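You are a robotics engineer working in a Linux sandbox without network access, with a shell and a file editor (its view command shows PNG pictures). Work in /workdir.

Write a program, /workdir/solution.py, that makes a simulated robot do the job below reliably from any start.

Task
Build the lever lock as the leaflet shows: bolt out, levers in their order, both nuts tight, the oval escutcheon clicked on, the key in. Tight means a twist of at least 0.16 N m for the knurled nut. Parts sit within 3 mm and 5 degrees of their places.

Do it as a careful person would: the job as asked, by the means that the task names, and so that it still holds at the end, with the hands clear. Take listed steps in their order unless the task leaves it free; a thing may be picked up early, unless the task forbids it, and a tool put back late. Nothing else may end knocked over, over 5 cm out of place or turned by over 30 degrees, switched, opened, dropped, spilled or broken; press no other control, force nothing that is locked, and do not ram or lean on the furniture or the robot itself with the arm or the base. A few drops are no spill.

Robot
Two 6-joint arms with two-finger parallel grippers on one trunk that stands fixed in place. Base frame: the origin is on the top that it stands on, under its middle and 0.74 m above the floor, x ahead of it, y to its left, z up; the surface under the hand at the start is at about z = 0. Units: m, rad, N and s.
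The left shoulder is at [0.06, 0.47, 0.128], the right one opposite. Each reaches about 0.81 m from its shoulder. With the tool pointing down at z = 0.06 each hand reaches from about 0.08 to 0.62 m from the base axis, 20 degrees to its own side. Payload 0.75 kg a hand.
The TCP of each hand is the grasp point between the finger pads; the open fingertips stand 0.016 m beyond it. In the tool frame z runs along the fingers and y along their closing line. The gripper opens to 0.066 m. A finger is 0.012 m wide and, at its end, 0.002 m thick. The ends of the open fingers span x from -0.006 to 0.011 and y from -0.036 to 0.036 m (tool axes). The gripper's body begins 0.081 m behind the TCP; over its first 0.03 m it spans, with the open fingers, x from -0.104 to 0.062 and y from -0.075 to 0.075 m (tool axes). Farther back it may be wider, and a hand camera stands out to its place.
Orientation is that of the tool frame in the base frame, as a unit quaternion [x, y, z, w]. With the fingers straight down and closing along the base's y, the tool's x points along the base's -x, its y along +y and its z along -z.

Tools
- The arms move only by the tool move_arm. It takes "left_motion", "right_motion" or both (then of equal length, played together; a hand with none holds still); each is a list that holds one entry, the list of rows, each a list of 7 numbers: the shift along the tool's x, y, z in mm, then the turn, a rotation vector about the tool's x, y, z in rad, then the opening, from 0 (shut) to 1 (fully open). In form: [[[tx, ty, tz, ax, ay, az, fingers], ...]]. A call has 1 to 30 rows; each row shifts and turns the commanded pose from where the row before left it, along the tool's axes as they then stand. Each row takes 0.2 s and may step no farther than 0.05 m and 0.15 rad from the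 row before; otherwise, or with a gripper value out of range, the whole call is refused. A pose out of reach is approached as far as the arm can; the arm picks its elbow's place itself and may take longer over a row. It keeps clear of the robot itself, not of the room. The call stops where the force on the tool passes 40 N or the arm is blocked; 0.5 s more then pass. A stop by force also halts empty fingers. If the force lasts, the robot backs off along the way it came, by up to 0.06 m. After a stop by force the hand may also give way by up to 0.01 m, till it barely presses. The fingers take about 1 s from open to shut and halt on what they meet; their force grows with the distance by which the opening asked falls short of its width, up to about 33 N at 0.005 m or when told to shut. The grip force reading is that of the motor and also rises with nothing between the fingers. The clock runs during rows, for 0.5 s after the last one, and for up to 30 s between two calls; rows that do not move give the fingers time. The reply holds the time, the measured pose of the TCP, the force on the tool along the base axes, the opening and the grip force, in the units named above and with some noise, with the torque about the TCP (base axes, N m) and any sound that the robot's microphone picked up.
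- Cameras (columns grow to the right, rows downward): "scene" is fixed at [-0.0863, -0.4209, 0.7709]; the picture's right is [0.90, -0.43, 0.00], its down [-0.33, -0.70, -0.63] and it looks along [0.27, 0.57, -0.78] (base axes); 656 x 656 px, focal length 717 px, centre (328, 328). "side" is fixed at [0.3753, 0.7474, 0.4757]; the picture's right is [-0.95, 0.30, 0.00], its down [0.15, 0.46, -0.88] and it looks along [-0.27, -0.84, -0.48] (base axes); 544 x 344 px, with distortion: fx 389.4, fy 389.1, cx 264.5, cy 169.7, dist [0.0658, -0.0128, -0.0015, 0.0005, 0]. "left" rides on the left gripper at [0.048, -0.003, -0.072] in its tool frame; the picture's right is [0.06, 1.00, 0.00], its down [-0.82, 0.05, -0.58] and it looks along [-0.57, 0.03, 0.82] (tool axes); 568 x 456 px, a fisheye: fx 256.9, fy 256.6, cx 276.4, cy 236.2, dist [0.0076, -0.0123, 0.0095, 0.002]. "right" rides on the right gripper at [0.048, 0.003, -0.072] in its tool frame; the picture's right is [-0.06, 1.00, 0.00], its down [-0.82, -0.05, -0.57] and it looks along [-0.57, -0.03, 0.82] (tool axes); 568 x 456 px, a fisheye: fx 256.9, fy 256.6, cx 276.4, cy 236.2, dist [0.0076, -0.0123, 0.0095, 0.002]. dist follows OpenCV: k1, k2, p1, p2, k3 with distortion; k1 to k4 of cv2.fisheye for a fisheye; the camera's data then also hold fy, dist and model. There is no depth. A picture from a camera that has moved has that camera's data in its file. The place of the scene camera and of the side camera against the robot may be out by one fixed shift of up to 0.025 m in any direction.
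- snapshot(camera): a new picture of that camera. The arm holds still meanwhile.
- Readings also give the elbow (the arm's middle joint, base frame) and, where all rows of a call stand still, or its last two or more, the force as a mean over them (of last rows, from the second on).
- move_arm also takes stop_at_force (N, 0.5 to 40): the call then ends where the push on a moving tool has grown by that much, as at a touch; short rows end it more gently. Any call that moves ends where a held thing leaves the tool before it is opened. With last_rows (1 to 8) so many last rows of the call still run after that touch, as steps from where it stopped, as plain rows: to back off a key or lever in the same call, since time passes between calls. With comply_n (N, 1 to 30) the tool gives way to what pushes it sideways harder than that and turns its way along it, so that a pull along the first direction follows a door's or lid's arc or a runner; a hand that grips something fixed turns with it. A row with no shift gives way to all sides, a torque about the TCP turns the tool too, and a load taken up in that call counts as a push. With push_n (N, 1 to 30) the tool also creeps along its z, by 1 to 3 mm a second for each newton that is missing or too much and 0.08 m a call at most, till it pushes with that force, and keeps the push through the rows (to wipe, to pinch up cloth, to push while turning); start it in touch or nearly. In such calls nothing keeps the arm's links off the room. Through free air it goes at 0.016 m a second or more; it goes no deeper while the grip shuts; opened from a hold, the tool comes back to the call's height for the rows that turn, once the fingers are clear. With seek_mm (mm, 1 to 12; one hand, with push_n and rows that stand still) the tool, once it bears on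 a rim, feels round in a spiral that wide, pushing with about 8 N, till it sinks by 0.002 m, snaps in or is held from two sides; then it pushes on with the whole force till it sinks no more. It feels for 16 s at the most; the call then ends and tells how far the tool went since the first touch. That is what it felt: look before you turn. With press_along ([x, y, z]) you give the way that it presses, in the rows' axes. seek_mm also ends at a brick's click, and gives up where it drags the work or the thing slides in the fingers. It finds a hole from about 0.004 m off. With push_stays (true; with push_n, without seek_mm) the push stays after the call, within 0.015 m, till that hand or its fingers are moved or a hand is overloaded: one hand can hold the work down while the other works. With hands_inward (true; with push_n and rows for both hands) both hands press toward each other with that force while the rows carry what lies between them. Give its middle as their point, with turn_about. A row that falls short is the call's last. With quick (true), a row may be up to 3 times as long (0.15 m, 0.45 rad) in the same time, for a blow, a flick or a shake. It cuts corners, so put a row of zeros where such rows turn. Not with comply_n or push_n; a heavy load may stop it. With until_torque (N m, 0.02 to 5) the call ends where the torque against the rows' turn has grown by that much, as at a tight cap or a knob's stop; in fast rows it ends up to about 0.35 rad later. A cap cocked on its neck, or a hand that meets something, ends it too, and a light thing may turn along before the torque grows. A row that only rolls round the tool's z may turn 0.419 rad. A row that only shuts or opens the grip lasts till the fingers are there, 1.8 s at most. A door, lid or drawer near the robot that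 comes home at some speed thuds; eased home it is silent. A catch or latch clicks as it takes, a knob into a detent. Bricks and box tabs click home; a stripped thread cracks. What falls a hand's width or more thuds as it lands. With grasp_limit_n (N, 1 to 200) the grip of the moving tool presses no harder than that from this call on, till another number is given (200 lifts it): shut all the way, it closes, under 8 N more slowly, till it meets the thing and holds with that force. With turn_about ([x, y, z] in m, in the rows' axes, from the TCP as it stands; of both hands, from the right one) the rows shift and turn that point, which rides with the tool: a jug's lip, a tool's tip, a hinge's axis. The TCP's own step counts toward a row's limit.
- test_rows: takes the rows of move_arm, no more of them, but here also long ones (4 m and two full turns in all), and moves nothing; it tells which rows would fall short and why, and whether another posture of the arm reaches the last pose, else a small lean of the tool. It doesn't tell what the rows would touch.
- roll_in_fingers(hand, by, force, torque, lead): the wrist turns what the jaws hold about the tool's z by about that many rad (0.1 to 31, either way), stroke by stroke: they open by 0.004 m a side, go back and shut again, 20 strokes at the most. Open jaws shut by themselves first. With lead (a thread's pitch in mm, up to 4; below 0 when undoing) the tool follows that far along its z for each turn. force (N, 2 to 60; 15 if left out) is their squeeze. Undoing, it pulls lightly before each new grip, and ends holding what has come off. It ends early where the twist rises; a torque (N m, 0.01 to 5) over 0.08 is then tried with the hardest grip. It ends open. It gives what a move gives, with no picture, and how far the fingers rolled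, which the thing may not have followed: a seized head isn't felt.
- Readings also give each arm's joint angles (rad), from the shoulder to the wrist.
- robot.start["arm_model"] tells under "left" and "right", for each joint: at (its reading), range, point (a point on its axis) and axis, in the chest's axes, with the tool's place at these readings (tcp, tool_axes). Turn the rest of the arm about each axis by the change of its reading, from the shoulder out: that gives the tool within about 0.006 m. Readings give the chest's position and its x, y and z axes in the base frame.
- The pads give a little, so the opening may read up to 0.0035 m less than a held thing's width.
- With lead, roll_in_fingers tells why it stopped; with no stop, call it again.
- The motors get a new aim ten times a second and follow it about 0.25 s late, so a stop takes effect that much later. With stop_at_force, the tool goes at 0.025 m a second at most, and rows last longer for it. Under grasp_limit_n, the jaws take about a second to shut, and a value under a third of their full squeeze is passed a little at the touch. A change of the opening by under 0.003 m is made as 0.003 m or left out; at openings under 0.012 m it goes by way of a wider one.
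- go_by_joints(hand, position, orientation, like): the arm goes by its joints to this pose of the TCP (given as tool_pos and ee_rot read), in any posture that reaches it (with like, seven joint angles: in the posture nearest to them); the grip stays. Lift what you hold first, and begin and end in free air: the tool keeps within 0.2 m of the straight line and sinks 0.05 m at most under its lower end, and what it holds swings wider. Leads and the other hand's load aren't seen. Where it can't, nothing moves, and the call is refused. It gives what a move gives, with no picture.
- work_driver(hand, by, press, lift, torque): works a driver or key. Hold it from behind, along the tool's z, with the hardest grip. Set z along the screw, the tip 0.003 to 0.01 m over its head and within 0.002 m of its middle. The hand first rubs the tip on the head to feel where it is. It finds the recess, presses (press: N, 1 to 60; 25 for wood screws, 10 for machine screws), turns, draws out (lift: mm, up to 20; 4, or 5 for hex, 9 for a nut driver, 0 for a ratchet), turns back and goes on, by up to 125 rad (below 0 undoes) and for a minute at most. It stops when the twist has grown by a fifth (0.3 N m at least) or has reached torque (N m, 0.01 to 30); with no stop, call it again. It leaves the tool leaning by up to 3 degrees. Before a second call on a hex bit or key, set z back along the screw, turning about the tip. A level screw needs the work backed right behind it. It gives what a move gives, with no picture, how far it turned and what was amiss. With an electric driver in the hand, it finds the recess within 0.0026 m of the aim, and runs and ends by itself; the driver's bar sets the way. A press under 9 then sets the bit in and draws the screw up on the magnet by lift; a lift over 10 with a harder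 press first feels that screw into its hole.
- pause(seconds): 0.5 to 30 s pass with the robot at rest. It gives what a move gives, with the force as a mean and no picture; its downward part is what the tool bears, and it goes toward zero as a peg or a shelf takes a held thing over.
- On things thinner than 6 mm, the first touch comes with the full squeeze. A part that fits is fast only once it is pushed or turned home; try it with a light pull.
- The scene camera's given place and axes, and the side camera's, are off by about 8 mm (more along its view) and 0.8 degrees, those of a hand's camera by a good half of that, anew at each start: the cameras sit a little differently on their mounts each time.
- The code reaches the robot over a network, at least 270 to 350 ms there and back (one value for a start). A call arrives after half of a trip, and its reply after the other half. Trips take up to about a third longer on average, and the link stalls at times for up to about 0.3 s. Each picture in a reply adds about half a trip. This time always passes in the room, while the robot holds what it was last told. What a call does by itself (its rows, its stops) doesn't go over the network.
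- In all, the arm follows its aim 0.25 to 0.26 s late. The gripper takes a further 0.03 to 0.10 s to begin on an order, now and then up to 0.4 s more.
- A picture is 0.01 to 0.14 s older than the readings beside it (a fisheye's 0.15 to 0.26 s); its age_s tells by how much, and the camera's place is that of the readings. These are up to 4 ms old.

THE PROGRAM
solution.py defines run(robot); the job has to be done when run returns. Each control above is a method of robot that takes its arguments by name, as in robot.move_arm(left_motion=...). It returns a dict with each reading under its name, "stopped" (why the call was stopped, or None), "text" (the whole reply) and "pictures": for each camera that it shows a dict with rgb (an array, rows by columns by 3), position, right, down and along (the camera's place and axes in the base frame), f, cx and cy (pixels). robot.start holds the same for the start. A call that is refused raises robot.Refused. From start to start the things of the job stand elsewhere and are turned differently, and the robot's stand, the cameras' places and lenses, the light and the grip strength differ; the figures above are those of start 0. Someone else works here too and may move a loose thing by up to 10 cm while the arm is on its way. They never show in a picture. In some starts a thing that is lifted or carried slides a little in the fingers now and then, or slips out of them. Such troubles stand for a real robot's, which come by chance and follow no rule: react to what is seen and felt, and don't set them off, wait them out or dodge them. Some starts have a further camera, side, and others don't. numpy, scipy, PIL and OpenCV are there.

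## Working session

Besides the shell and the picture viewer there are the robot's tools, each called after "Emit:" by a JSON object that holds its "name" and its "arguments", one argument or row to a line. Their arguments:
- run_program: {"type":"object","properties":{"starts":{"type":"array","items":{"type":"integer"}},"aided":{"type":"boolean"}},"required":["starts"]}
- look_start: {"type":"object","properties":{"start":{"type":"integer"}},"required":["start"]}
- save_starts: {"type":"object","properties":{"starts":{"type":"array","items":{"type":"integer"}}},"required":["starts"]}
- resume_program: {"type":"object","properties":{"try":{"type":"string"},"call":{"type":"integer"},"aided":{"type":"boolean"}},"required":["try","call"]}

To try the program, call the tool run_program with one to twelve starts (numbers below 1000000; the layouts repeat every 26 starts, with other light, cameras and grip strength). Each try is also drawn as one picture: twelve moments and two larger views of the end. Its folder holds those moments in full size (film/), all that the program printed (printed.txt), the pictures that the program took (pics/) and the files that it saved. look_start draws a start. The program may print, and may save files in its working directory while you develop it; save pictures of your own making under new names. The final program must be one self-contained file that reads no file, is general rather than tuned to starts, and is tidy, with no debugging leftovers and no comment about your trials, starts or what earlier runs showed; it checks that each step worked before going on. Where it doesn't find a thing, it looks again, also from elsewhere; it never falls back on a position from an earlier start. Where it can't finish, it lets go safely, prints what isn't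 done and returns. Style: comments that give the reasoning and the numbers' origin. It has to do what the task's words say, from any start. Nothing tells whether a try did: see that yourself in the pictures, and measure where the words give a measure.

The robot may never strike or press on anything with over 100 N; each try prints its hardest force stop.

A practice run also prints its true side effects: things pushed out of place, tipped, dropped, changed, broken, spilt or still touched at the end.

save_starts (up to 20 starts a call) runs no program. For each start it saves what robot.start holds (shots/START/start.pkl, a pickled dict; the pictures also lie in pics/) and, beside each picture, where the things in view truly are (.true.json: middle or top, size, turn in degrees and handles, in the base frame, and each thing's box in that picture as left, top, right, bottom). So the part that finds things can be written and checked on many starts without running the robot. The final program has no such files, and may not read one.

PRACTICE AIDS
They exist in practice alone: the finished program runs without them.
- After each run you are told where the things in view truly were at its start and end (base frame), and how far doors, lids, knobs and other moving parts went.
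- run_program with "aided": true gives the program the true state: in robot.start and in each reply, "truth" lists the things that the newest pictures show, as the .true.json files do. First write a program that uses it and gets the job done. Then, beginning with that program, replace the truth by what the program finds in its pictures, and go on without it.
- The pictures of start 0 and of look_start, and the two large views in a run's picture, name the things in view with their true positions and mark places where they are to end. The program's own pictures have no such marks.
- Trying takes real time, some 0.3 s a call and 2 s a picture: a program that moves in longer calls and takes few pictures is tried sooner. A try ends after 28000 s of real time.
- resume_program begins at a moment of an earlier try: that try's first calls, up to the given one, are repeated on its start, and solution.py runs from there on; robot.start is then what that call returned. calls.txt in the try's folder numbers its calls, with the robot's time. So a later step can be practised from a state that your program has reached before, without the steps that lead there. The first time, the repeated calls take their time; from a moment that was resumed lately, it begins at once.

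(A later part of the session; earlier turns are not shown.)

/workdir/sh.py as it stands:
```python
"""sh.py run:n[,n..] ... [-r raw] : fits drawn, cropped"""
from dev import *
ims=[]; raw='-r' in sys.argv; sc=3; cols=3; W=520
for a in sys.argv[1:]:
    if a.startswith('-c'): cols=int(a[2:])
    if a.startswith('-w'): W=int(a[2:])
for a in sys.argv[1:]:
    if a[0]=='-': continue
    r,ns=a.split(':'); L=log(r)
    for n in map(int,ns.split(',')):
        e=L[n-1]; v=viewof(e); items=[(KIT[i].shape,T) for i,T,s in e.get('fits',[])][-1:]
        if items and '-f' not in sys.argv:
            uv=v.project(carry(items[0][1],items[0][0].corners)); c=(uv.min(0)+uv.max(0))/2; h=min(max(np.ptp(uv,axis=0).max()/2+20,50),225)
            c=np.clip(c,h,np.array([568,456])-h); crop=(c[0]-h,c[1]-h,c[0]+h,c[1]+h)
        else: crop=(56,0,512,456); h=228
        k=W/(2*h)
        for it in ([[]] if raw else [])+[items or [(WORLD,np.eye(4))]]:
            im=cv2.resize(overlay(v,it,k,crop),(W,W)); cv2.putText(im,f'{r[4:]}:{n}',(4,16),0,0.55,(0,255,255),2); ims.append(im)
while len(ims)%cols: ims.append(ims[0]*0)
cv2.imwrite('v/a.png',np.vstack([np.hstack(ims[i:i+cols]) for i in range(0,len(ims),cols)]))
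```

Emit:
{"name": "run_program", "arguments": {
  "starts": [26,27,55,56,33,39,40,44,48,51],
  "aided": true
}}

```text
start 26: the program ran to its end; ended at 1810 s after 533 calls; force stops 0; side effects: none; picture: runs/021_start26/film.png
truly, at the start (base frame, m): lock bolt middle [0.361, -0.003, 0.019], turned 99.0 degrees; red-tipped lever middle [0.278, 0.226, 0.023], turned -90.0 degrees; white-tipped lever middle [0.131, 0.226, 0.023], turned -90.0 degrees; blue-tipped lever middle [0.204, 0.331, 0.023], turned -90.0 degrees; black-tipped lever middle [0.277, 0.331, 0.023], turned -90.0 degrees; green-tipped lever middle [0.13, 0.331, 0.023], turned -90.0 degrees; purple-tipped lever middle [0.203, 0.226, 0.023], turned -90.0 degrees; spring comb middle [0.333, 0.146, 0.022], turned -177.0 degrees; ward block middle [0.086, 0.117, 0.02], turned -167.0 degrees; lock cap middle [0.206, -0.07, 0.019], turned -90.0 degrees; six-lever key middle [0.133, -0.17, 0.054], turned -90.0 degrees; knurled nut middle [0.237, -0.252, 0.007], turned 69.0 degrees; knurled nut middle [0.21, -0.272, 0.007], turned 146.0 degrees; oval escutcheon middle [0.105, -0.055, 0.024], turned 0.0 degrees; lock leaflet middle [0.508, 0.077, 0.133], turned -87.0 degrees; lever lock case middle [0.211, 0.08, 0.03], turned -90.0 degrees
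truly, at the end (base frame, m): lock bolt middle [0.233, 0.098, 0.028], turned -90.0 degrees; red-tipped lever middle [0.23, 0.071, 0.019], turned -88.0 degrees; white-tipped lever middle [0.233, 0.072, 0.021], turned -89.0 degrees; blue-tipped lever middle [0.232, 0.072, 0.024], turned -90.0 degrees; black-tipped lever middle [0.23, 0.072, 0.026], turned -90.0 degrees; green-tipped lever middle [0.232, 0.072, 0.029], turned -90.0 degrees; purple-tipped lever middle [0.231, 0.072, 0.031], turned -89.0 degrees; spring comb middle [0.254, 0.07, 0.025], turned 90.0 degrees; ward block middle [0.182, 0.087, 0.023], turned -90.0 degrees; lock cap middle [0.211, 0.079, 0.042], turned -90.0 degrees; six-lever key middle [0.133, -0.17, 0.054], turned -90.0 degrees; knurled nut middle [0.252, 0.129, 0.044], turned -177.0 degrees; knurled nut middle [0.177, 0.032, 0.044], turned 53.0 degrees; oval escutcheon middle [0.105, -0.055, 0.024], turned 0.0 degrees; lever lock case middle [0.211, 0.08, 0.03], turned -90.0 degrees; lock kit board middle [0.205, 0.08, 0.019], turned -90.0 degrees
[61] Trouble: the ward block is not where it was
~~~~~~^^^^^^^^^^^^^^^^^
  File "solution.py", line 926, in follow
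    done = self.play([self.q + self.slack, *ahead, ahead[-1], path[-1]], **options)
  File "solution.py", line 906, in play
    reply = self.read(self.robot.move_arm(**{self.hand + "_motion": [rows[i:i + 30]]}, **options))
                      ~~~~~~~~~~~~~~~~~~~^^^^^^^^^^^^^^^^^^^^^^^^^^^^^^^^^^^^^^^^^^^^^^^^^^^^^^^^
  File "solution.py", line 2042, in call
    rep=f(**a); s.n+=1
    return self._answer()
           ~~~~~~~~~~~~^^
Refused: 1.0015151515151517 is not a number from 0 to 1

calls 532 secs 2925 MB 322

start 27: the program ran to its end; ended at 2002 s after 717 calls; force stops 0; side effects: none; picture: runs/021_start27/film.png
truly, at the start (base frame, m): lock bolt middle [0.356, 0.212, 0.018], turned 92.0 degrees; red-tipped lever middle [0.277, 0.226, 0.023], turned -90.0 degrees; white-tipped lever middle [0.13, 0.226, 0.023], turned -90.0 degrees; blue-tipped lever middle [0.204, 0.331, 0.023], turned -90.0 degrees; black-tipped lever middle [0.276, 0.331, 0.023], turned -90.0 degrees; green-tipped lever middle [0.13, 0.331, 0.023], turned -90.0 degrees; purple-tipped lever middle [0.203, 0.226, 0.023], turned -90.0 degrees; spring comb middle [0.357, 0.13, 0.011], turned 152.0 degrees; ward block middle [0.119, 0.042, 0.02], turned 111.0 degrees; lock cap middle [0.206, -0.07, 0.019], turned -90.0 degrees; six-lever key middle [0.133, -0.17, 0.054], turned -90.0 degrees; knurled nut middle [0.328, -0.169, 0.019], turned 53.0 degrees; knurled nut middle [0.382, -0.149, 0.007], turned 12.0 degrees; oval escutcheon middle [0.105, -0.055, 0.024], turned 0.0 degrees; lock leaflet middle [0.509, 0.165, 0.133], turned -83.0 degrees
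truly, at the end (base frame, m): lock bolt middle [0.232, 0.098, 0.028], turned -90.0 degrees; red-tipped lever middle [0.23, 0.073, 0.019], turned -91.0 degrees; white-tipped lever middle [0.233, 0.072, 0.021], turned -91.0 degrees; blue-tipped lever middle [0.232, 0.072, 0.024], turned -91.0 degrees; black-tipped lever middle [0.229, 0.072, 0.026], turned -90.0 degrees; green-tipped lever middle [0.231, 0.072, 0.029], turned -89.0 degrees; purple-tipped lever middle [0.231, 0.073, 0.031], turned -90.0 degrees; spring comb middle [0.253, 0.07, 0.025], turned 90.0 degrees; ward block middle [0.181, 0.089, 0.023], turned -90.0 degrees; lock cap middle [0.207, -0.034, 0.031], turned -90.0 degrees; six-lever key middle [0.133, -0.17, 0.054], turned -90.0 degrees; knurled nut middle [0.328, -0.169, 0.019], turned 53.0 degrees; knurled nut middle [0.382, -0.149, 0.007], turned 12.0 degrees; oval escutcheon middle [0.105, -0.055, 0.024], turned 0.0 degrees; lock leaflet middle [0.512, 0.165, 0.133], turned -83.0 degrees; lever lock case middle [0.21, 0.08, 0.03], turned -90.0 degrees
[174] Trouble: the bolt is not down in its place
[331] Trouble: the green lever slipped out of the fingers
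[335] Trouble: no way to take the green lever
[339] Trouble: no way to take the green lever
[362] Trouble: the green lever slipped out of the fingers
[366] Trouble: no way to take the green lever
[370] Trouble: no way to take the green lever
[412] Trouble: the left hand was stopped on its way
[490] Trouble: the cap was not found
[539] Trouble: the cap was not found
[598] Trouble: the cap was not found
[653] Trouble: the cap was not found
[712] Trouble: the cap was not found
[717] BAD ['green lever', 'cap']
calls 717 secs 2696 MB 446

start 55: the program ran to its end; ended at 1055 s after 392 calls; force stops 0; side effects: ll lever5 is still touched; picture: runs/021_start55/film.png
truly, at the start (base frame, m): lock bolt middle [0.382, 0.005, 0.025], turned 104.0 degrees; red-tipped lever middle [0.328, 0.276, 0.023], turned -90.0 degrees; white-tipped lever middle [0.181, 0.276, 0.023], turned -90.0 degrees; blue-tipped lever middle [0.254, 0.381, 0.023], turned -90.0 degrees; black-tipped lever middle [0.327, 0.381, 0.023], turned -90.0 degrees; green-tipped lever middle [0.18, 0.381, 0.023], turned -90.0 degrees; purple-tipped lever middle [0.253, 0.276, 0.023], turned -90.0 degrees; spring comb middle [0.402, 0.095, 0.017], turned 173.0 degrees; ward block middle [0.148, 0.157, 0.02], turned 153.0 degrees; lock cap middle [0.256, -0.02, 0.019], turned -90.0 degrees; six-lever key middle [0.183, -0.12, 0.054], turned -90.0 degrees; knurled nut middle [0.342, -0.157, 0.019], turned 50.0 degrees; knurled nut middle [0.249, -0.213, 0.007], turned 103.0 degrees; oval escutcheon middle [0.155, -0.005, 0.024], turned 0.0 degrees; lever lock case middle [0.261, 0.13, 0.03], turned -90.0 degrees; lock kit board middle [0.255, 0.13, 0.019], turned -90.0 degrees
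truly, at the end (base frame, m): lock bolt middle [0.28, 0.147, 0.028], turned -89.0 degrees; red-tipped lever middle [0.278, 0.122, 0.019], turned -90.0 degrees; white-tipped lever middle [0.281, 0.122, 0.022], turned -90.0 degrees; blue-tipped lever middle [0.279, 0.122, 0.024], turned -90.0 degrees; black-tipped lever middle [0.276, 0.121, 0.026], turned -87.0 degrees; green-tipped lever middle [0.179, 0.408, 0.023], turned -63.0 degrees; purple-tipped lever middle [0.285, 0.12, 0.064], turned -89.0 degrees; spring comb middle [0.3, 0.12, 0.025], turned -90.0 degrees; ward block middle [0.229, 0.137, 0.023], turned -89.0 degrees; lock cap middle [0.254, -0.021, 0.019], turned -89.0 degrees; six-lever key middle [0.183, -0.122, 0.054], turned -89.0 degrees; knurled nut middle [0.342, -0.157, 0.019], turned 51.0 degrees; knurled nut middle [0.249, -0.213, 0.007], turned 103.0 degrees; oval escutcheon middle [0.153, -0.007, 0.024], turned 1.0 degrees; lever lock case middle [0.258, 0.13, 0.03], turned -89.0 degrees; lock kit board middle [0.252, 0.129, 0.019], turned -89.0 degrees
[300] Trouble: the grip missed the green lever
[313] Trouble: the left hand was stopped
[317] Trouble: no way to take the green lever
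[321] Trouble: no way to take the green lever
[325] Trouble: no way to take the green lever
[329] Trouble: no way to take the green lever
[380] Trouble: the purple lever cannot be seated as it is held
[382] Trouble: no clear way for the left hand
[384] Trouble: no clear way for the left hand
[386] Trouble: no clear way for the left hand
[388] Trouble: no clear way for the left hand
[390] Trouble: no clear way for the left hand
^^^^^^^^^^^^^^^^^^^^^^^^^^^^^^^^^^^^^^^^
                             setting(arm, put, arm.hold, arm.width, relief) + gap(put, part.pose)[1] / 30))
                             ^^^^^^^^^^^^^^^^^^^^^^^^^^^^^^^^^^^^^^^^^^^^^^^^^^^^^^^^^^^^^^^^^^^^^^^^^^^^^^
  File "solution.py", line 2071, in g
    r=f(*a,**k)
  File "solution.py", line 1780, in set_down
    scene.travel(arm, above(put @ arm.hold, 12))
    ~~~~~~~~~~~~^^^^^^^^^^^^^^^^^^^^^^^^^^^^^^^^
  File "solution.py", line 1355, in travel
    self.move(arm, target)
    ~~~~~~~~~^^^^^^^^^^^^^
  File "solution.py", line 1349, in move
    raise NoWay("no clear way for the %s hand" % arm.hand)
<run_path>.NoWay: no clear way for the left hand

calls 392 secs 1753 MB 317

start 56: the program ran to its end; ended at 1161 s after 428 calls; force stops 0; side effects: ll nut1 is still touched; picture: runs/021_start56/film.png
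truly, at the start (base frame, m): lock bolt middle [0.406, -0.014, 0.018], turned -89.0 degrees; red-tipped lever middle [0.328, 0.276, 0.023], turned -90.0 degrees; white-tipped lever middle [0.181, 0.276, 0.023], turned -90.0 degrees; blue-tipped lever middle [0.254, 0.381, 0.023], turned -90.0 degrees; black-tipped lever middle [0.327, 0.381, 0.023], turned -90.0 degrees; green-tipped lever middle [0.18, 0.381, 0.023], turned -90.0 degrees; purple-tipped lever middle [0.253, 0.276, 0.023], turned -90.0 degrees; spring comb middle [0.403, 0.345, 0.01], turned -94.0 degrees; ward block middle [0.106, 0.325, 0.015], turned -144.0 degrees; lock cap middle [0.258, -0.013, 0.019], turned 88.0 degrees; six-lever key middle [0.183, -0.12, 0.054], turned -90.0 degrees; knurled nut middle [0.274, -0.203, 0.007], turned 25.0 degrees; knurled nut middle [0.421, -0.136, 0.007], turned -28.0 degrees; oval escutcheon middle [0.155, -0.005, 0.024], turned 0.0 degrees; lever lock case middle [0.261, 0.13, 0.03], turned -90.0 degrees; lock kit board middle [0.255, 0.13, 0.019], turned -90.0 degrees
truly, at the end (base frame, m): lock bolt middle [0.283, 0.148, 0.028], turned -90.0 degrees; red-tipped lever middle [0.28, 0.122, 0.019], turned -89.0 degrees; white-tipped lever middle [0.284, 0.122, 0.022], turned -92.0 degrees; blue-tipped lever middle [0.282, 0.123, 0.024], turned -90.0 degrees; black-tipped lever middle [0.28, 0.122, 0.026], turned -90.0 degrees; green-tipped lever middle [0.185, 0.404, 0.022], turned -110.0 degrees; purple-tipped lever middle [0.281, 0.122, 0.029], turned -90.0 degrees; spring comb middle [0.303, 0.121, 0.025], turned 90.0 degrees; ward block middle [0.233, 0.138, 0.023], turned -90.0 degrees; lock cap middle [0.261, 0.13, 0.042], turned -90.0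 degrees; six-lever key middle [0.183, -0.12, 0.054], turned -90.0 degrees; knurled nut middle [0.274, -0.203, 0.007], turned 25.0 degrees; knurled nut middle [0.251, -0.02, 0.062], turned 157.0 degrees; oval escutcheon middle [0.155, -0.005, 0.024], turned 0.0 degrees; lever lock case middle [0.261, 0.13, 0.03], turned -90.0 degrees; lock kit board middle [0.255, 0.13, 0.019], turned -90.0 degrees
[247] Trouble: the left hand was stopped
[264] Trouble: no way to take the green lever
[268] Trouble: no way to take the green lever
[272] Trouble: no way to take the green lever
[276] Trouble: no way to take the green lever
[280] Trouble: no way to take the green lever
[348] Trouble: no way to take the nut
[368] Trouble: the right hand was stopped
[420] Trouble: out of the left arm's reach
[422] Trouble: no clear way for the left hand
[424] Trouble: no clear way for the left hand
[426] Trouble: no clear way for the left hand
^^^^^^^^^^^^^^^^^^^^^^^^^^^^^^^^^^^^^^^^
                             setting(arm, put, arm.hold, arm.width, relief) + gap(put, part.pose)[1] / 30))
                             ^^^^^^^^^^^^^^^^^^^^^^^^^^^^^^^^^^^^^^^^^^^^^^^^^^^^^^^^^^^^^^^^^^^^^^^^^^^^^^
  File "solution.py", line 2071, in g
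    r=f(*a,**k)
  File "solution.py", line 1780, in set_down
    scene.travel(arm, above(put @ arm.hold, 12))
    ~~~~~~~~~~~~^^^^^^^^^^^^^^^^^^^^^^^^^^^^^^^^
  File "solution.py", line 1355, in travel
    self.move(arm, target)
    ~~~~~~~~~^^^^^^^^^^^^^
  File "solution.py", line 1349, in move
    raise NoWay("no clear way for the %s hand" % arm.hand)
<run_path>.NoWay: no clear way for the left hand

calls 428 secs 1734 MB 321

start 33: the program ran to its end; ended at 1988 s after 628 calls; force stops 0; side effects: none; picture: runs/021_start33/film.png
truly, at the start (base frame, m): lock bolt middle [0.363, -0.059, 0.025], turned 76.0 degrees; red-tipped lever middle [0.328, 0.276, 0.023], turned -90.0 degrees; white-tipped lever middle [0.181, 0.276, 0.023], turned -90.0 degrees; blue-tipped lever middle [0.254, 0.381, 0.023], turned -90.0 degrees; black-tipped lever middle [0.327, 0.381, 0.023], turned -90.0 degrees; green-tipped lever middle [0.18, 0.381, 0.023], turned -90.0 degrees; purple-tipped lever middle [0.253, 0.276, 0.023], turned -90.0 degrees; spring comb middle [0.431, 0.079, 0.01], turned 34.0 degrees; ward block middle [0.105, 0.196, 0.015], turned 41.0 degrees; lock cap middle [0.256, -0.02, 0.019], turned -90.0 degrees; six-lever key middle [0.183, -0.12, 0.054], turned -90.0 degrees; knurled nut middle [0.241, -0.15, 0.019], turned 75.0 degrees; knurled nut middle [0.309, -0.183, 0.007], turned -149.0 degrees; oval escutcheon middle [0.155, -0.005, 0.024], turned 0.0 degrees; lever lock case middle [0.261, 0.13, 0.03], turned -90.0 degrees; lock kit board middle [0.255, 0.13, 0.019], turned -90.0 degrees
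truly, at the end (base frame, m): lock bolt middle [0.282, 0.149, 0.028], turned -90.0 degrees; red-tipped lever middle [0.28, 0.123, 0.019], turned -90.0 degrees; white-tipped lever middle [0.282, 0.122, 0.021], turned -89.0 degrees; blue-tipped lever middle [0.282, 0.123, 0.024], turned -90.0 degrees; black-tipped lever middle [0.279, 0.123, 0.026], turned -91.0 degrees; green-tipped lever middle [0.282, 0.123, 0.029], turned -91.0 degrees; purple-tipped lever middle [0.281, 0.123, 0.031], turned -91.0 degrees; spring comb middle [0.303, 0.121, 0.025], turned 90.0 degrees; ward block middle [0.231, 0.139, 0.023], turned -90.0 degrees; lock cap middle [0.261, 0.13, 0.042], turned -90.0 degrees; six-lever key middle [0.25, 0.139, 0.057], turned -90.0 degrees; knurled nut middle [0.301, 0.18, 0.044], turned 172.0 degrees; knurled nut middle [0.226, 0.083, 0.044], turned 71.0 degrees; oval escutcheon middle [0.244, 0.138, 0.05], turned 90.0 degrees; lever lock case middle [0.26, 0.131, 0.03], turned -90.0 degrees; lock kit board middle [0.255, 0.13, 0.019], turned -90.0 degrees
[60] Trouble: the spring comb cannot be seated as it is held
[85] Trouble: the spring comb cannot be seated as it is held
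[628] BAD []
calls 628 secs 3288 MB 314

start 39: the program ran to its end; ended at 2537 s after 790 calls; force stops 0; side effects: ll key is still touched; picture: runs/021_start39/film.png
truly, at the start (base frame, m): lock bolt middle [0.34, -0.023, 0.025], turned -73.0 degrees; red-tipped lever middle [0.278, 0.226, 0.023], turned -90.0 degrees; white-tipped lever middle [0.131, 0.226, 0.023], turned -90.0 degrees; blue-tipped lever middle [0.204, 0.331, 0.023], turned -90.0 degrees; black-tipped lever middle [0.277, 0.331, 0.023], turned -90.0 degrees; green-tipped lever middle [0.13, 0.331, 0.023], turned -90.0 degrees; purple-tipped lever middle [0.203, 0.226, 0.023], turned -90.0 degrees; spring comb middle [0.322, 0.106, 0.022], turned 156.0 degrees; ward block middle [0.059, 0.34, 0.016], turned -42.0 degrees; lock cap middle [0.206, -0.07, 0.019], turned -90.0 degrees; six-lever key middle [0.133, -0.17, 0.054], turned -90.0 degrees; knurled nut middle [0.333, -0.151, 0.019], turned 60.0 degrees; knurled nut middle [0.231, -0.253, 0.007], turned -162.0 degrees; oval escutcheon middle [0.105, -0.055, 0.024], turned 0.0 degrees; lever lock case middle [0.211, 0.08, 0.03], turned -90.0 degrees; lock leaflet middle [0.505, 0.15, 0.133], turned -96.0 degrees
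truly, at the end (base frame, m): lock bolt middle [0.233, 0.097, 0.028], turned -90.0 degrees; red-tipped lever middle [0.229, 0.072, 0.019], turned -88.0 degrees; blue-tipped lever middle [0.231, 0.072, 0.024], turned -88.0 degrees; black-tipped lever middle [0.229, 0.072, 0.026], turned -90.0 degrees; purple-tipped lever middle [0.231, 0.072, 0.031], turned -90.0 degrees; spring comb middle [0.254, 0.07, 0.025], turned 90.0 degrees; lock cap middle [0.211, 0.079, 0.042], turned -90.0 degrees; six-lever key middle [0.191, 0.088, 0.11], turned 91.0 degrees; knurled nut middle [0.251, 0.129, 0.044], turned -38.0 degrees; knurled nut middle [0.176, 0.032, 0.044], turned -170.0 degrees; oval escutcheon middle [0.194, 0.087, 0.05], turned 90.0 degrees; lever lock case middle [0.21, 0.08, 0.03], turned -90.0 degrees; lock kit board middle [0.205, 0.08, 0.019], turned -90.0 degrees; lock leaflet middle [0.505, 0.15, 0.133], turned -96.0 degrees
[86] Trouble: the spring comb cannot be seated as it is held
[399] Trouble: the fingers do not get down beside the cap
[594] Trouble: the escutcheon does not click on
[615] Trouble: the key is not where it was
[780] Trouble: the key does not go in
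[782] Trouble: no clear way for the left hand
[784] Trouble: no clear way for the left hand
[786] Trouble: no clear way for the left hand
[788] Trouble: no clear way for the left hand
raceback (most recent call last):
  File "solution.py", line 2127, in run
    try: work(spy)
         ~~~~^^^^^
  File "solution.py", line 2137, in work
    for arm in scene.arms: put_away(scene, arm)
                           ~~~~~~~~^^^^^^^^^^^^
  File "solution.py", line 2071, in g
    r=f(*a,**k)
  File "solution.py", line 1879, in put_away
    scene.travel(arm, shift(*HOLDER, 36) @ arm.hold)
    ~~~~~~~~~~~~^^^^^^^^^^^^^^^^^^^^^^^^^^^^^^^^^^^^
  File "solution.py", line 1355, in travel
    self.move(arm, target)
    ~~~~~~~~~^^^^^^^^^^^^^
  File "solution.py", line 1349, in move
    raise NoWay("no clear way for the %s hand" % arm.hand)
<run_path>.NoWay: no clear way for the left hand

calls 790 secs 4564 MB 314

start 40: the program ran to its end; ended at 2803 s after 828 calls; force stops 0; side effects: none; picture: runs/021_start40/film.png
truly, at the start (base frame, m): lock bolt middle [0.355, -0.002, 0.025], turned -90.0 degrees; red-tipped lever middle [0.328, 0.276, 0.023], turned -90.0 degrees; white-tipped lever middle [0.181, 0.276, 0.023], turned -90.0 degrees; blue-tipped lever middle [0.254, 0.381, 0.023], turned -90.0 degrees; black-tipped lever middle [0.327, 0.381, 0.023], turned -90.0 degrees; green-tipped lever middle [0.18, 0.381, 0.023], turned -90.0 degrees; purple-tipped lever middle [0.253, 0.276, 0.023], turned -90.0 degrees; spring comb middle [0.418, 0.0, 0.01], turned 175.0 degrees; ward block middle [0.114, -0.133, 0.018], turned 113.0 degrees; lock cap middle [0.256, -0.02, 0.019], turned -90.0 degrees; six-lever key middle [0.183, -0.12, 0.054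], turned -90.0 degrees; knurled nut middle [0.431, -0.135, 0.007], turned -105.0 degrees; knurled nut middle [0.233, -0.13, 0.019], turned 176.0 degrees; oval escutcheon middle [0.155, -0.005, 0.024], turned 0.0 degrees; lever lock case middle [0.261, 0.13, 0.03], turned -90.0 degrees; lock kit board middle [0.255, 0.13, 0.019], turned -90.0 degrees
truly, at the end (base frame, m): lock bolt middle [0.282, 0.148, 0.028], turned -90.0 degrees; red-tipped lever middle [0.279, 0.122, 0.019], turned -89.0 degrees; white-tipped lever middle [0.283, 0.122, 0.022], turned -90.0 degrees; blue-tipped lever middle [0.281, 0.122, 0.024], turned -90.0 degrees; black-tipped lever middle [0.277, 0.122, 0.026], turned -87.0 degrees; green-tipped lever middle [0.151, 0.439, 0.012], turned -57.0 degrees; purple-tipped lever middle [0.28, 0.122, 0.029], turned -89.0 degrees; spring comb middle [0.303, 0.121, 0.025], turned 90.0 degrees; ward block middle [0.231, 0.138, 0.023], turned -90.0 degrees; lock cap middle [0.26, 0.13, 0.042], turned -90.0 degrees; six-lever key middle [0.249, 0.138, 0.057], turned -90.0 degrees; knurled nut middle [0.301, 0.179, 0.044], turned 19.0 degrees; knurled nut middle [0.226, 0.082, 0.044], turned 138.0 degrees; oval escutcheon middle [0.244, 0.138, 0.05], turned 89.0 degrees; lever lock case middle [0.26, 0.13, 0.03], turned -90.0 degrees; lock kit board middle [0.255, 0.13, 0.019], turned -90.0 degrees
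[82] Trouble: no clear way for the left hand
[276] Trouble: the left hand was stopped
[306] Trouble: no way to take the green lever
[334] Trouble: no way to take the green lever
[362] Trouble: no way to take the green lever
[390] Trouble: no way to take the green lever
[418] Trouble: no way to take the green lever
[722] Trouble: the key is not where it was
[745] Trouble: the key is not where it was
[828] BAD ['green lever']
calls 828 secs 4195 MB 395

start 44: the program ran to its end; ended at 3068 s after 911 calls; force stops 0; side effects: none; picture: runs/021_start44/film.png
truly, at the start (base frame, m): lock bolt middle [0.425, -0.064, 0.013], turned 87.0 degrees; red-tipped lever middle [0.328, 0.276, 0.023], turned -90.0 degrees; white-tipped lever middle [0.181, 0.276, 0.023], turned -90.0 degrees; blue-tipped lever middle [0.254, 0.381, 0.023], turned -90.0 degrees; black-tipped lever middle [0.327, 0.381, 0.023], turned -90.0 degrees; green-tipped lever middle [0.18, 0.381, 0.023], turned -90.0 degrees; purple-tipped lever middle [0.253, 0.276, 0.023], turned -90.0 degrees; spring comb middle [0.409, 0.251, 0.004], turned 102.0 degrees; ward block middle [0.147, 0.09, 0.02], turned -34.0 degrees; lock cap middle [0.256, -0.02, 0.019], turned -90.0 degrees; six-lever key middle [0.183, -0.12, 0.054], turned -90.0 degrees; knurled nut middle [0.243, -0.115, 0.019], turned -70.0 degrees; knurled nut middle [0.242, -0.223, 0.007], turned 52.0 degrees; oval escutcheon middle [0.155, -0.005, 0.024], turned 0.0 degrees; lever lock case middle [0.261, 0.13, 0.03], turned -90.0 degrees; lock kit board middle [0.255, 0.13, 0.019], turned -90.0 degrees
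truly, at the end (base frame, m): lock bolt middle [0.283, 0.148, 0.028], turned -90.0 degrees; red-tipped lever middle [0.304, 0.263, 0.013], turned -94.0 degrees; white-tipped lever middle [0.283, 0.122, 0.019], turned -90.0 degrees; blue-tipped lever middle [0.281, 0.122, 0.022], turned -89.0 degrees; black-tipped lever middle [0.28, 0.123, 0.024], turned -91.0 degrees; green-tipped lever middle [0.283, 0.122, 0.026], turned -91.0 degrees; purple-tipped lever middle [0.281, 0.122, 0.029], turned -91.0 degrees; spring comb middle [0.304, 0.12, 0.025], turned -90.0 degrees; ward block middle [0.232, 0.138, 0.023], turned -90.0 degrees; lock cap middle [0.261, 0.13, 0.042], turned -90.0 degrees; six-lever key middle [0.25, 0.138, 0.057], turned -88.0 degrees; knurled nut middle [0.302, 0.179, 0.044], turned 59.0 degrees; knurled nut middle [0.227, 0.083, 0.044], turned -93.0 degrees; oval escutcheon middle [0.245, 0.138, 0.05], turned 90.0 degrees; lever lock case middle [0.261, 0.13, 0.03], turned -90.0 degrees; lock kit board middle [0.255, 0.13, 0.019], turned -90.0 degrees
[143] Trouble: the right hand was stopped on its way
[221] Trouble: the bolt is not down in its place
[233] Trouble: the bolt is not where it was
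[275] Trouble: the grip missed the red lever
[282] Trouble: no way to take the red lever
[286] Trouble: no way to take the red lever
[297] Trouble: the grip missed the red lever
[301] Trouble: no way to take the red lever
[305] Trouble: no way to take the red lever
[633] Trouble: the left hand was stopped on its way
[646] Trouble: the left hand was stopped on its way
[703] Trouble: the escutcheon does not click on
[720] Trouble: the escutcheon does not click on
[735] Trouble: the escutcheon does not click on
[751] Trouble: the escutcheon does not click on
[757] Trouble: the key is not where it was
[781] Trouble: the key is not where it was
[810] Trouble: the key is not where it was
[860] Trouble: the key is not where it was
[911] BAD ['red lever', 'escutcheon']
calls 911 secs 4685 MB 381

start 48: the program ran to its end; ended at 1846 s after 542 calls; force stops 0; side effects: none; picture: runs/021_start48/film.png
truly, at the start (base frame, m): lock bolt middle [0.324, -0.064, 0.025], turned -98.0 degrees; red-tipped lever middle [0.278, 0.226, 0.023], turned -90.0 degrees; white-tipped lever middle [0.131, 0.226, 0.023], turned -90.0 degrees; blue-tipped lever middle [0.204, 0.331, 0.023], turned -90.0 degrees; black-tipped lever middle [0.277, 0.331, 0.023], turned -90.0 degrees; green-tipped lever middle [0.13, 0.331, 0.023], turned -90.0 degrees; purple-tipped lever middle [0.203, 0.226, 0.023], turned -90.0 degrees; spring comb middle [0.385, -0.04, 0.01], turned -85.0 degrees; ward block middle [0.063, -0.239, 0.014], turned 79.0 degrees; lock cap middle [0.206, -0.07, 0.019], turned -90.0 degrees; six-lever key middle [0.133, -0.17, 0.054], turned -90.0 degrees; knurled nut middle [0.206, -0.237, 0.007], turned 25.0 degrees; knurled nut middle [0.384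, -0.148, 0.007], turned -141.0 degrees; oval escutcheon middle [0.105, -0.055, 0.024], turned 0.0 degrees; lock leaflet middle [0.517, 0.054, 0.133], turned -89.0 degrees; lever lock case middle [0.211, 0.08, 0.03], turned -90.0 degrees
truly, at the end (base frame, m): lock bolt middle [0.232, 0.097, 0.028], turned -90.0 degrees; red-tipped lever middle [0.229, 0.072, 0.019], turned -89.0 degrees; white-tipped lever middle [0.233, 0.072, 0.021], turned -91.0 degrees; blue-tipped lever middle [0.232, 0.072, 0.024], turned -90.0 degrees; black-tipped lever middle [0.229, 0.072, 0.026], turned -91.0 degrees; green-tipped lever middle [0.232, 0.072, 0.029], turned -89.0 degrees; purple-tipped lever middle [0.231, 0.072, 0.031], turned -90.0 degrees; spring comb middle [0.254, 0.07, 0.025], turned -90.0 degrees; ward block middle [0.181, 0.088, 0.023], turned -90.0 degrees; lock cap middle [0.211, 0.08, 0.042], turned -91.0 degrees; six-lever key middle [0.133, -0.17, 0.054], turned -90.0 degrees; knurled nut middle [0.177, 0.032, 0.044], turned -123.0 degrees; knurled nut middle [0.252, 0.129, 0.044], turned -36.0 degrees; oval escutcheon middle [0.195, 0.089, 0.05], turned -90.0 degrees; lever lock case middle [0.211, 0.08, 0.03], turned -90.0 degrees; lock kit board middle [0.205, 0.08, 0.019], turned -90.0 degrees
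[530] Trouble: the left hand was stopped on its way
[532] Trouble: the left hand was stopped
[534] Trouble: the left hand was stopped
[536] Trouble: the left hand was stopped
[538] Trouble: the left hand was stopped
[540] Trouble: the left hand was stopped
ution.py", line 2137, in work
    for arm in scene.arms: put_away(scene, arm)
                           ~~~~~~~~^^^^^^^^^^^^
  File "solution.py", line 2071, in g
    r=f(*a,**k)
  File "solution.py", line 1892, in put_away
    withdraw(scene, arm, max(70 - arm.tool[2, 3], 5))
    ~~~~~~~~^^^^^^^^^^^^^^^^^^^^^^^^^^^^^^^^^^^^^^^^^
  File "solution.py", line 1768, in withdraw
    arm.reach(target if arm.line(target) else above(arm.tool, height / 2), 5, stride=10)
    ~~~~~~~~~^^^^^^^^^^^^^^^^^^^^^^^^^^^^^^^^^^^^^^^^^^^^^^^^^^^^^^^^^^^^^^^^^^^^^^^^^^^
  File "solution.py", line 947, in reach
    raise Trouble("the %s hand was stopped" % self.hand)
<run_path>.Trouble: the left hand was stopped

calls 542 secs 2959 MB 324

start 51: the program ran to its end; ended at 3014 s after 867 calls; force stops 0; side effects: none; picture: runs/021_start51/film.png
truly, at the start (base frame, m): lock bolt middle [0.355, -0.003, 0.025], turned -90.0 degrees; red-tipped lever middle [0.328, 0.276, 0.023], turned -90.0 degrees; white-tipped lever middle [0.181, 0.276, 0.023], turned -90.0 degrees; blue-tipped lever middle [0.254, 0.381, 0.023], turned -90.0 degrees; black-tipped lever middle [0.327, 0.381, 0.023], turned -90.0 degrees; green-tipped lever middle [0.18, 0.381, 0.023], turned -90.0 degrees; purple-tipped lever middle [0.253, 0.276, 0.023], turned -90.0 degrees; spring comb middle [0.411, -0.039, 0.01], turned 93.0 degrees; ward block middle [0.112, 0.249, 0.017], turned 58.0 degrees; lock cap middle [0.256, -0.02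, 0.019], turned -90.0 degrees; six-lever key middle [0.183, -0.12, 0.054], turned -90.0 degrees; knurled nut middle [0.241, -0.184, 0.007], turned 140.0 degrees; knurled nut middle [0.312, -0.111, 0.019], turned -179.0 degrees; oval escutcheon middle [0.155, -0.005, 0.024], turned 0.0 degrees; lever lock case middle [0.261, 0.13, 0.03], turned -90.0 degrees; lock kit board middle [0.255, 0.13, 0.019], turned -90.0 degrees
truly, at the end (base frame, m): lock bolt middle [0.283, 0.148, 0.028], turned -90.0 degrees; red-tipped lever middle [0.279, 0.122, 0.019], turned -88.0 degrees; white-tipped lever middle [0.283, 0.122, 0.021], turned -89.0 degrees; blue-tipped lever middle [0.281, 0.122, 0.024], turned -90.0 degrees; black-tipped lever middle [0.279, 0.122, 0.026], turned -90.0 degrees; green-tipped lever middle [0.282, 0.122, 0.029], turned -89.0 degrees; purple-tipped lever middle [0.28, 0.122, 0.031], turned -89.0 degrees; spring comb middle [0.304, 0.12, 0.025], turned 90.0 degrees; ward block middle [0.231, 0.138, 0.023], turned -90.0 degrees; lock cap middle [0.261, 0.129, 0.042], turned -90.0 degrees; six-lever key middle [0.191, -0.087, 0.031], turned -90.0 degrees; knurled nut middle [0.301, 0.179, 0.044], turned -144.0 degrees; knurled nut middle [0.226, 0.082, 0.044], turned -145.0 degrees; oval escutcheon middle [0.244, 0.137, 0.05], turned 91.0 degrees; lever lock case middle [0.26, 0.13, 0.03], turned -90.0 degrees; lock kit board middle [0.255, 0.13, 0.019], turned -90.0 degrees
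[408] Trouble: the right hand was stopped on its way
[538] Trouble: the key is not where it was
[563] Trouble: the key is not where it was
[574] Trouble: the key is not where it was
[631] Trouble: the key is not where it was
[654] Trouble: the key is not where it was
[835] Trouble: the key does not go in
[867] BAD ['key']
calls 867 secs 4671 MB 376
```

```bash
cd /workdir && for s in 55 56 40; do echo "== $s"; awk '/===== green/{f=1} /no way to take/{f=0} f' runs/021_start$s/notes.txt | grep -v world | sed 's/  */ /g' | cut -c1-165 | head -36 ; done
```

```text
== 55
[294] ===== green lever 1345 s
[294] take left 19.1 lean 30 [ 0.7 -1.77 14.03 -110.4 110.4 29.58] 38 None 0.1s
[294] -- pick
[295] move 222.4 miss [ 1.05 -2.6 0.64] 0.73deg F [0.6, -1.4, -0.3] open 37.8
[296] track green lever 0.96 n154 d [ 0.57 -1.8 1.64 -0.02 -0.16 0.28] | err [-0.6 0.2 0.9] yaw -0.0 tilt 0.2/0
[296] rating 1.23
[297] move 32.4 miss [-0.22 0.28 0.34] 0.35deg F [-0.1, -0.2, -0.6] open 37.8
[298] track green lever 0.92 n135 d [ 0.21 -0.34 -0.02 -0.02 -0.1 -0.06] | err [-0.4 -0.2 0.9] yaw -0.1 tilt 0.1/0
[299] move 12.5 miss [-0.11 -0.24 -0.03] 0.09deg F [-0.3, 0.0, -0.5] open 37.8
[300] grip 0 -> 0.0 25.6
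[300] PRINT Trouble: the grip missed the green lever
[300] -- put_away
[301] grip 4.0 -> 3.9 0.0
[302] move 45.0 miss [-0.44 0.45 -0.63] 0.25deg F [-0.7, -0.4, -1.4] open 3.9
[302] -- put_away
[302] -- find
[304] move 24.7 miss [-0.86 -1.33 -0.84] 0.32deg F [0.2, -0.8, -0.1] open 66.1
[305] examine green lever at [-81. 237. 13.] 1 [(0.64, 0), (0.33, 0), (0.32, 0), (0.24, 0)] | err [-1.4 -2. -0.4] yaw -0.1 tilt 0.2/0
[305] inspect green lever True [-79.4 266. 10.6] y-7 t0
[305] take left 20.6 lean 40 [ 0.7 -8.77 9.13 -104.09 -104.09 -37.89] 38 None 0.1s
[305] -- pick
[306] move 17.8 miss [0.64 1.83 1.03] 0.21deg F [-0.5, 1.5, 0.2] open 38.1
[307] track green lever 0.94 n185 d [ 0.15 3.09 0.89 -0.34 -0.26 0.19] | err [-0.9 1.1 0.3] yaw 0.1 tilt 0.4/0
[307] rating 1.34
[308] move 33.6 miss [ 1. -1.48 0.37] 0.37deg F [0.9, -1.0, -0.9] open 38.1
[309] track green lever 0.95 n180 d [-0.05 -0.02 0.28 -0.26 -0.17 -0.08] | err [-1. 1. 0.5] yaw -0.0 tilt 0.3/0
[310] move 12.5 miss [-0.16 1.1 -0.15] 0.25deg F [-0.3, -0.2, -0.8] open 38.1
[311] move 1.1 miss [ 0.24 0.2 -0.24] 0.09deg F [0.4, 0.9, -0.1] open 38.1
[312] grip 0 -> 17.9 32.7
[313] STOPPED move_arm stopped in row 7 (left hand): the held thing left the tool; the commanded pose is now the measured one
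[313] move 20.0 miss [-0.66 -0.43 -0.8 ] 0.30deg F [0.0, 0.1, -2.2] open 0.0
[313] PRINT Trouble: the left hand was stopped
[313] -- put_away
[314] grip 4.0 -> 3.9 0.1
[315] move 31.3 miss [ 0.21 0.15 -0.74] 0.19deg F [0.5, 0.2, -0.3] open 3.9
[315] -- put_away
== 56
[240] ===== green lever 1037 s
[240] take left 19.9 lean 30 [ 0.7 -1.77 14.03 -110.4 110.4 29.58] 38 None 0.1s
[240] -- pick
[241] move 222.1 miss [ 1.41 -1.55 2.28] 1.10deg F [0.4, -0.7, 1.4] open 37.8
[242] track green lever 0.95 n153 d [ 0.19 -1.55 1.66 0.08 -0.32 -0.08] | err [-0.5 -0.5 1. ] yaw 0.0 tilt 0.3/0
[242] rating 1.24
[243] move 34.1 miss [ 1.06 -0.43 0.06] 0.36deg F [0.5, 1.1, -1.0] open 37.8
[244] track green lever 0.92 n133 d [ 0.21 -0.4 0.05 -0.03 -0.05 0.04] | err [-0.3 -0.9 1. ] yaw 0.0 tilt 0.1/0
[245] move 12.0 miss [ 0.8 -0.07 -0.26] 0.31deg F [1.8, -2.4, -0.1] open 37.8
[246] grip 0 -> 18.6 23.2
[247] STOPPED move_arm stopped in row 8 (left hand): the held thing left the tool; the commanded pose is now the measured one
[247] move 20.0 miss [ 0.28 0.86 -0.44] 0.28deg F [-0.3, 0.5, -1.7] open 0.0
[247] PRINT Trouble: the left hand was stopped
[247] -- put_away
[248] grip 4.0 -> 3.9 0.1
[249] move 25.8 miss [-0.94 0.99 -0.78] 0.20deg F [-0.4, 0.7, -1.0] open 3.9
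[249] -- put_away
[249] -- find
[252] move 24.1 miss [-0.65 -0.84 -0.69] 0.75deg F [0.3, 0.3, -1.4] open 65.7
[253] examine green lever at [-81. 238. 13.] 1 [(0.41, 0), (0.4, 0), (0.27, 0), (0.07, 0)] | err [-6.8 -7.9 0.8] yaw -8.4 tilt 0.2/16
[253] inspect green lever False [-81.5 250.8 11.3] y1 t0
[254] move 89.8 miss [-0.34 1.7 -1.28] 0.37deg F [-0.3, 2.0, -1.0] open 65.7
[257] move 11.2 miss [-2.07 -0.67 0.25] 0.50deg F [-0.7, -0.1, -0.1] open 65.7
[260] move 16.8 miss [ 0.25 1.03 -0.17] 0.46deg F [-0.7, 0.4, -0.4] open 65.7
[261] examine green lever at [-80. 262. 6.] 3 [(1.06, 0), (1.06, 0), (1.05, 1), (0.91, 11)] | err [-1. -0.3 2.3] yaw -0.3 tilt 1.0/16
[261] search green lever [-77. 273.7 12.3] y-20 t0
[263] move 88.2 miss [ 0.71 -0.79 0.48] 0.35deg F [0.0, -0.2, -0.2] open 65.7
[264] examine green lever at [-81. 261. 14.] 1 [(0.83, 0), (0.79, 0), (0.47, 7), (0.47, 0)] | err [-1.1 -0.5 0.6] yaw -2.6 tilt 0.3/16
[264] inspect green lever True [-77.1 273.5 10.6] y-23 t0
[264] take None
== 40
[269] ===== green lever 1252 s
[269] take left 19.1 lean 30 [ 0.7 -1.77 14.03 -110.4 110.4 29.58] 38 None 0.1s
[269] -- pick
[270] move 220.5 miss [ 0.69 -1.73 0.64] 1.11deg F [1.1, -1.4, 0.4] open 37.8
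[271] track green lever 0.95 n155 d [-0. -1.92 2.25 0.01 -0.28 0.06] | err [-0.8 -0.3 0.5] yaw 0.2 tilt 0.3/0
[271] rating 1.22
[272] move 31.8 miss [ 0.2 -0.52 -0.19] 0.55deg F [-0.4, 0.0, -1.1] open 37.8
[273] track green lever 0.89 n136 d [ 0.06 -0.33 0.17 0. -0.1 -0.04] | err [-0.7 -0.7 0.7] yaw 0.1 tilt 0.1/0
[274] move 11.7 miss [-0.3 0.7 -0.1] 0.28deg F [-0.4, 1.7, 0.6] open 37.8
[275] grip 0 -> 17.6 27.1
[276] STOPPED move_arm stopped in row 4 (left hand): the held thing left the tool; the commanded pose is now the measured one
[276] move 20.0 miss [-0.65 0.72 -8.59] 0.27deg F [-0.9, 0.0, -1.7] open 0.0
[276] PRINT Trouble: the left hand was stopped
[276] -- put_away
[277] grip 4.0 -> 4.0 0.1
[278] move 33.9 miss [ 0.12 0.26 -0.83] 0.12deg F [0.5, -0.7, 0.0] open 4.0
[278] -- put_away
[278] -- find
[281] move 23.9 miss [-1.29 -0. -0.99] 0.47deg F [-0.9, 0.8, -0.8] open 65.5
[282] examine green lever at [-82. 238. 13.] 1 [(-0.31, 0), (-0.34, 0), (-0.39, 0), (-0.67, 0)] | err [ 5.2 -82.2 9.5] yaw 74.2 tilt 0.1/20
[282] inspect green lever False [-82.1 250.8 11.4] y-0 t0
[283] move 90.5 miss [-0.46 1.07 -0.9 ] 0.34deg F [0.3, 1.4, -1.2] open 65.5
[286] move 11.2 miss [-1.09 0.17 0.01] 0.21deg F [-1.0, 0.4, -1.3] open 65.5
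[289] move 15.5 miss [ 0.03 0.26 -0.13] 0.36deg F [-0.1, 0.0, -0.1] open 65.5
[290] examine green lever at [-100. 294. 6.] 3 [(0.61, 0), (0.6, 21), (0.6, 21), (0.58, 20)] | err [-0. -0.4 0.5] yaw -1.8 tilt 0.2/20
[290] search green lever [-110. 306.6 1.5] y33 t0
[290] inspect green lever False [-110. 306.6 1.5] y33 t0
[290] examine green lever at [-100. 294. 6.] 3 [(0.61, 0), (0.6, 21), (0.6, 21), (0.58, 20)] | err [-0. -0.4 0.5] yaw -1.8 tilt 0.2/20
[290] examine green lever at [-100. 294. 6.] 3 [(0.61, 0), (0.6, 21), (0.6, 21), (0.58, 20)] | err [-0. -0.4 0.5] yaw -1.8 tilt 0.2/20
[290] search green lever None
[291] move 143.0 miss [ 0.55 -1.32 -1.83] 0.57deg F [-0.5, 0.5, -0.6] open 65.5
[292] move 368.4 miss [-0.12 -1.28 -4.84] 1.10deg F [-2.5, -2.8, -1.3] open 65.9
[294] move 116.4 miss [-0.02 1.96 -3.43] 0.22deg F [2.4, 1.4, 0.2] open 65.9
[296] move 198.4 miss [ 1.2 -0.94 0.17] 0.49deg F [0.0, 2.1, 1.1] open 65.9
[298] move 334.9 miss [-0.77 0.06 -1.02] 1.16deg F [1.6, 0.2, 0.7] open 65.9
[299] move 320.8 miss [ 1.15 1.49 -1.55] 0.93deg F [-2.4, 1.9, -1.1] open 65.5
```

```bash
cd /workdir && for s in 26 27 33 39 44 48 51; do echo "== $s"; awk '/===== green/{f=1} /===== purple/{f=0} f' runs/021_start$s/notes.txt | grep "take\|grip 0\|STOPP\|PRINT" | sed 's/  */ /g' | cut -c1-165 | head -8 ; done; echo;  awk '/===== red/{f=1} /no way/{f=0} f' runs/021_start44/notes.txt | grep -v world | sed 's/  */ /g' | cut -c1-165 | head -24; python3 sh.py 021_start55:296,298,309 021_start44:273 -r -c4 -w400
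```

```text
== 26
[281] take left 16.4 lean 20 [ -0.3 23.51 14.49 -116.4 116.4 20.53] 44.6 None 0.1s
[287] grip 0 -> 27.8 30.6
== 27
[302] take left 16.6 lean 30 [ -0.3 21.23 14.03 -110.4 110.4 29.58] 44.6 None 0.1s
[308] grip 0 -> 27.6 33.0
[330] STOPPED move_arm stopped in row 16 (left hand): the held thing left the tool; the commanded pose is now the measured one
[331] PRINT Trouble: the green lever slipped out of the fingers
[335] take None
[335] PRINT Trouble: no way to take the green lever
[339] take None
[339] PRINT Trouble: no way to take the green lever
== 33
[339] take left 19.5 lean 20 [ 0.7 -5.41 12.34 -116.4 -116.4 -20.53] 38 None 0.1s
[346] grip 0 -> 21.3 30.3
== 39
[336] take left 15.6 lean 20 [ -0.3 17.59 12.34 -116.4 -116.4 -20.53] 44.6 None 0.1s
[343] grip 0 -> 27.7 32.9
== 44
[389] take None
[392] take left 19.7 lean 30 [ 0.7 -1.77 14.03 -110.4 110.4 29.58] 38 None 0.1s
[399] grip 0 -> 18.5 22.9
== 48
[286] take left 15.6 lean 20 [ -0.3 23.51 14.49 -116.4 116.4 20.53] 44.6 None 0.1s
[293] grip 0 -> 27.8 29.5
== 51
[240] take left 19.2 lean 20 [ 0.7 -5.41 12.34 -116.4 -116.4 -20.53] 38 None 0.1s
[250] grip 0 -> 21.2 27.8

[267] ===== red lever 1349 s
[267] take left 15.7 lean 30 [ -2.5 66.73 12.88 110.4 -110.4 29.58] 49.0 None 0.1s
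[267] -- pick
[269] move 136.6 miss [-0.01 -3.41 1.54] 1.05deg F [0.0, 0.0, 0.2] open 48.5
[270] track red lever 0.94 n197 d [ 6.11 -0.98 2.54 -0.06 -0.28 0.26] | err [0.1 0.6 1.6] yaw 0.1 tilt 0.3/0
[270] rating 1.23
[271] move 33.2 miss [-1.16 0.32 -1.08] 0.43deg F [-1.4, 0.3, -1.0] open 48.5
[272] track red lever 0.93 n195 d [ 0.16 0.18 0.08 -0.03 -0.1 0.06] | err [0.3 0.8 1.7] yaw 0.2 tilt 0.1/0
[273] move 11.2 miss [ 0.86 -1.19 0.19] 0.13deg F [1.4, -0.3, -0.4] open 48.5
[274] move 1.5 miss [ 0.35 -0.09 0.5 ] 0.13deg F [1.8, 0.0, 0.6] open 48.5
[275] grip 0 -> 23.7 23.1
[275] PRINT Trouble: the grip missed the red lever
[275] -- put_away
[276] grip 27.7 -> 27.8 0.0
[277] move 45.3 miss [-0.04 0.62 -0.23] 0.25deg F [1.7, -0.5, -0.8] open 27.8
[277] -- put_away
[277] -- find
[278] move 35.4 miss [-1.66 0.55 -0.83] 0.37deg F [-0.3, 0.7, -0.2] open 65.9
[279] examine red lever at [ 71. 134. 13.] 1 [(0.53, 0), (0.37, 0), (0.34, 0), (0.33, 0)] | err [0.9 0.7 3.7] yaw 4.8 tilt 0.2/24
[281] move 11.7 miss [0.05 0.24 0.25] 0.33deg F [-0.2, 0.5, -0.1] open 65.9
[282] examine red lever at [ 71. 134. 13.] 2 [(0.75, 0), (0.47, 0), (0.44, 0), (0.3, 0)] | err [-0.1 1.1 3.2] yaw 0.2 tilt 0.5/24
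[282] inspect red lever True [ 51.9 133.1 10.2] y-13 t0
[282] take NoneTraceback (most recent call last):
  File "/workdir/sh.py", line 11, in <module>
    e=L[n-1]; v=viewof(e); items=[(KIT[i].shape,T) for i,T,s in e.get('fits',[])][-1:]
                ~~~~~~^^^
  File "/workdir/dev.py", line 133, in viewof
    (c,p),=e['rep']['pictures'].items()
    ^^^^^^
ValueError: not enough values to unpack (expected 1, got 0)
```

View /workdir/v/a.png

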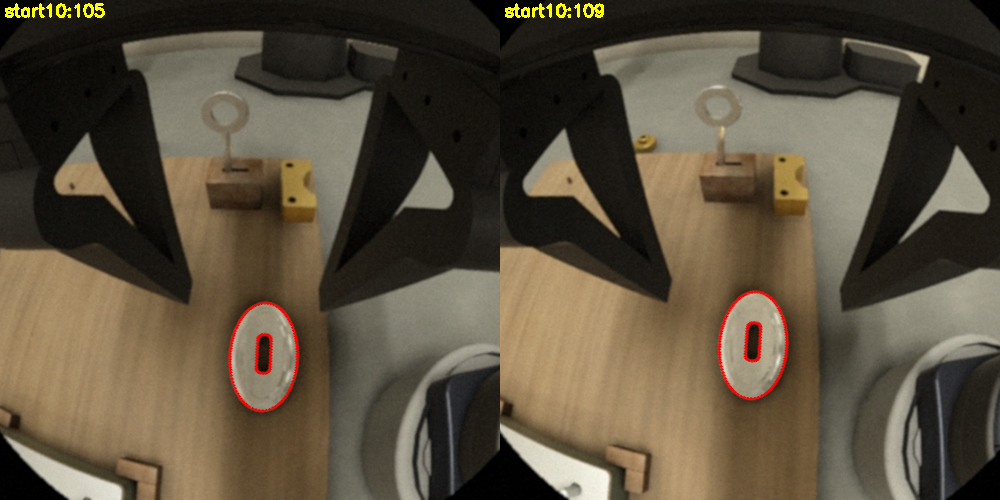

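```bash
cd /workdir && python3 sh.py 021_start55:296,298,309 021_start44:272 -r -c4 -w400
```

```text
(no output)
```

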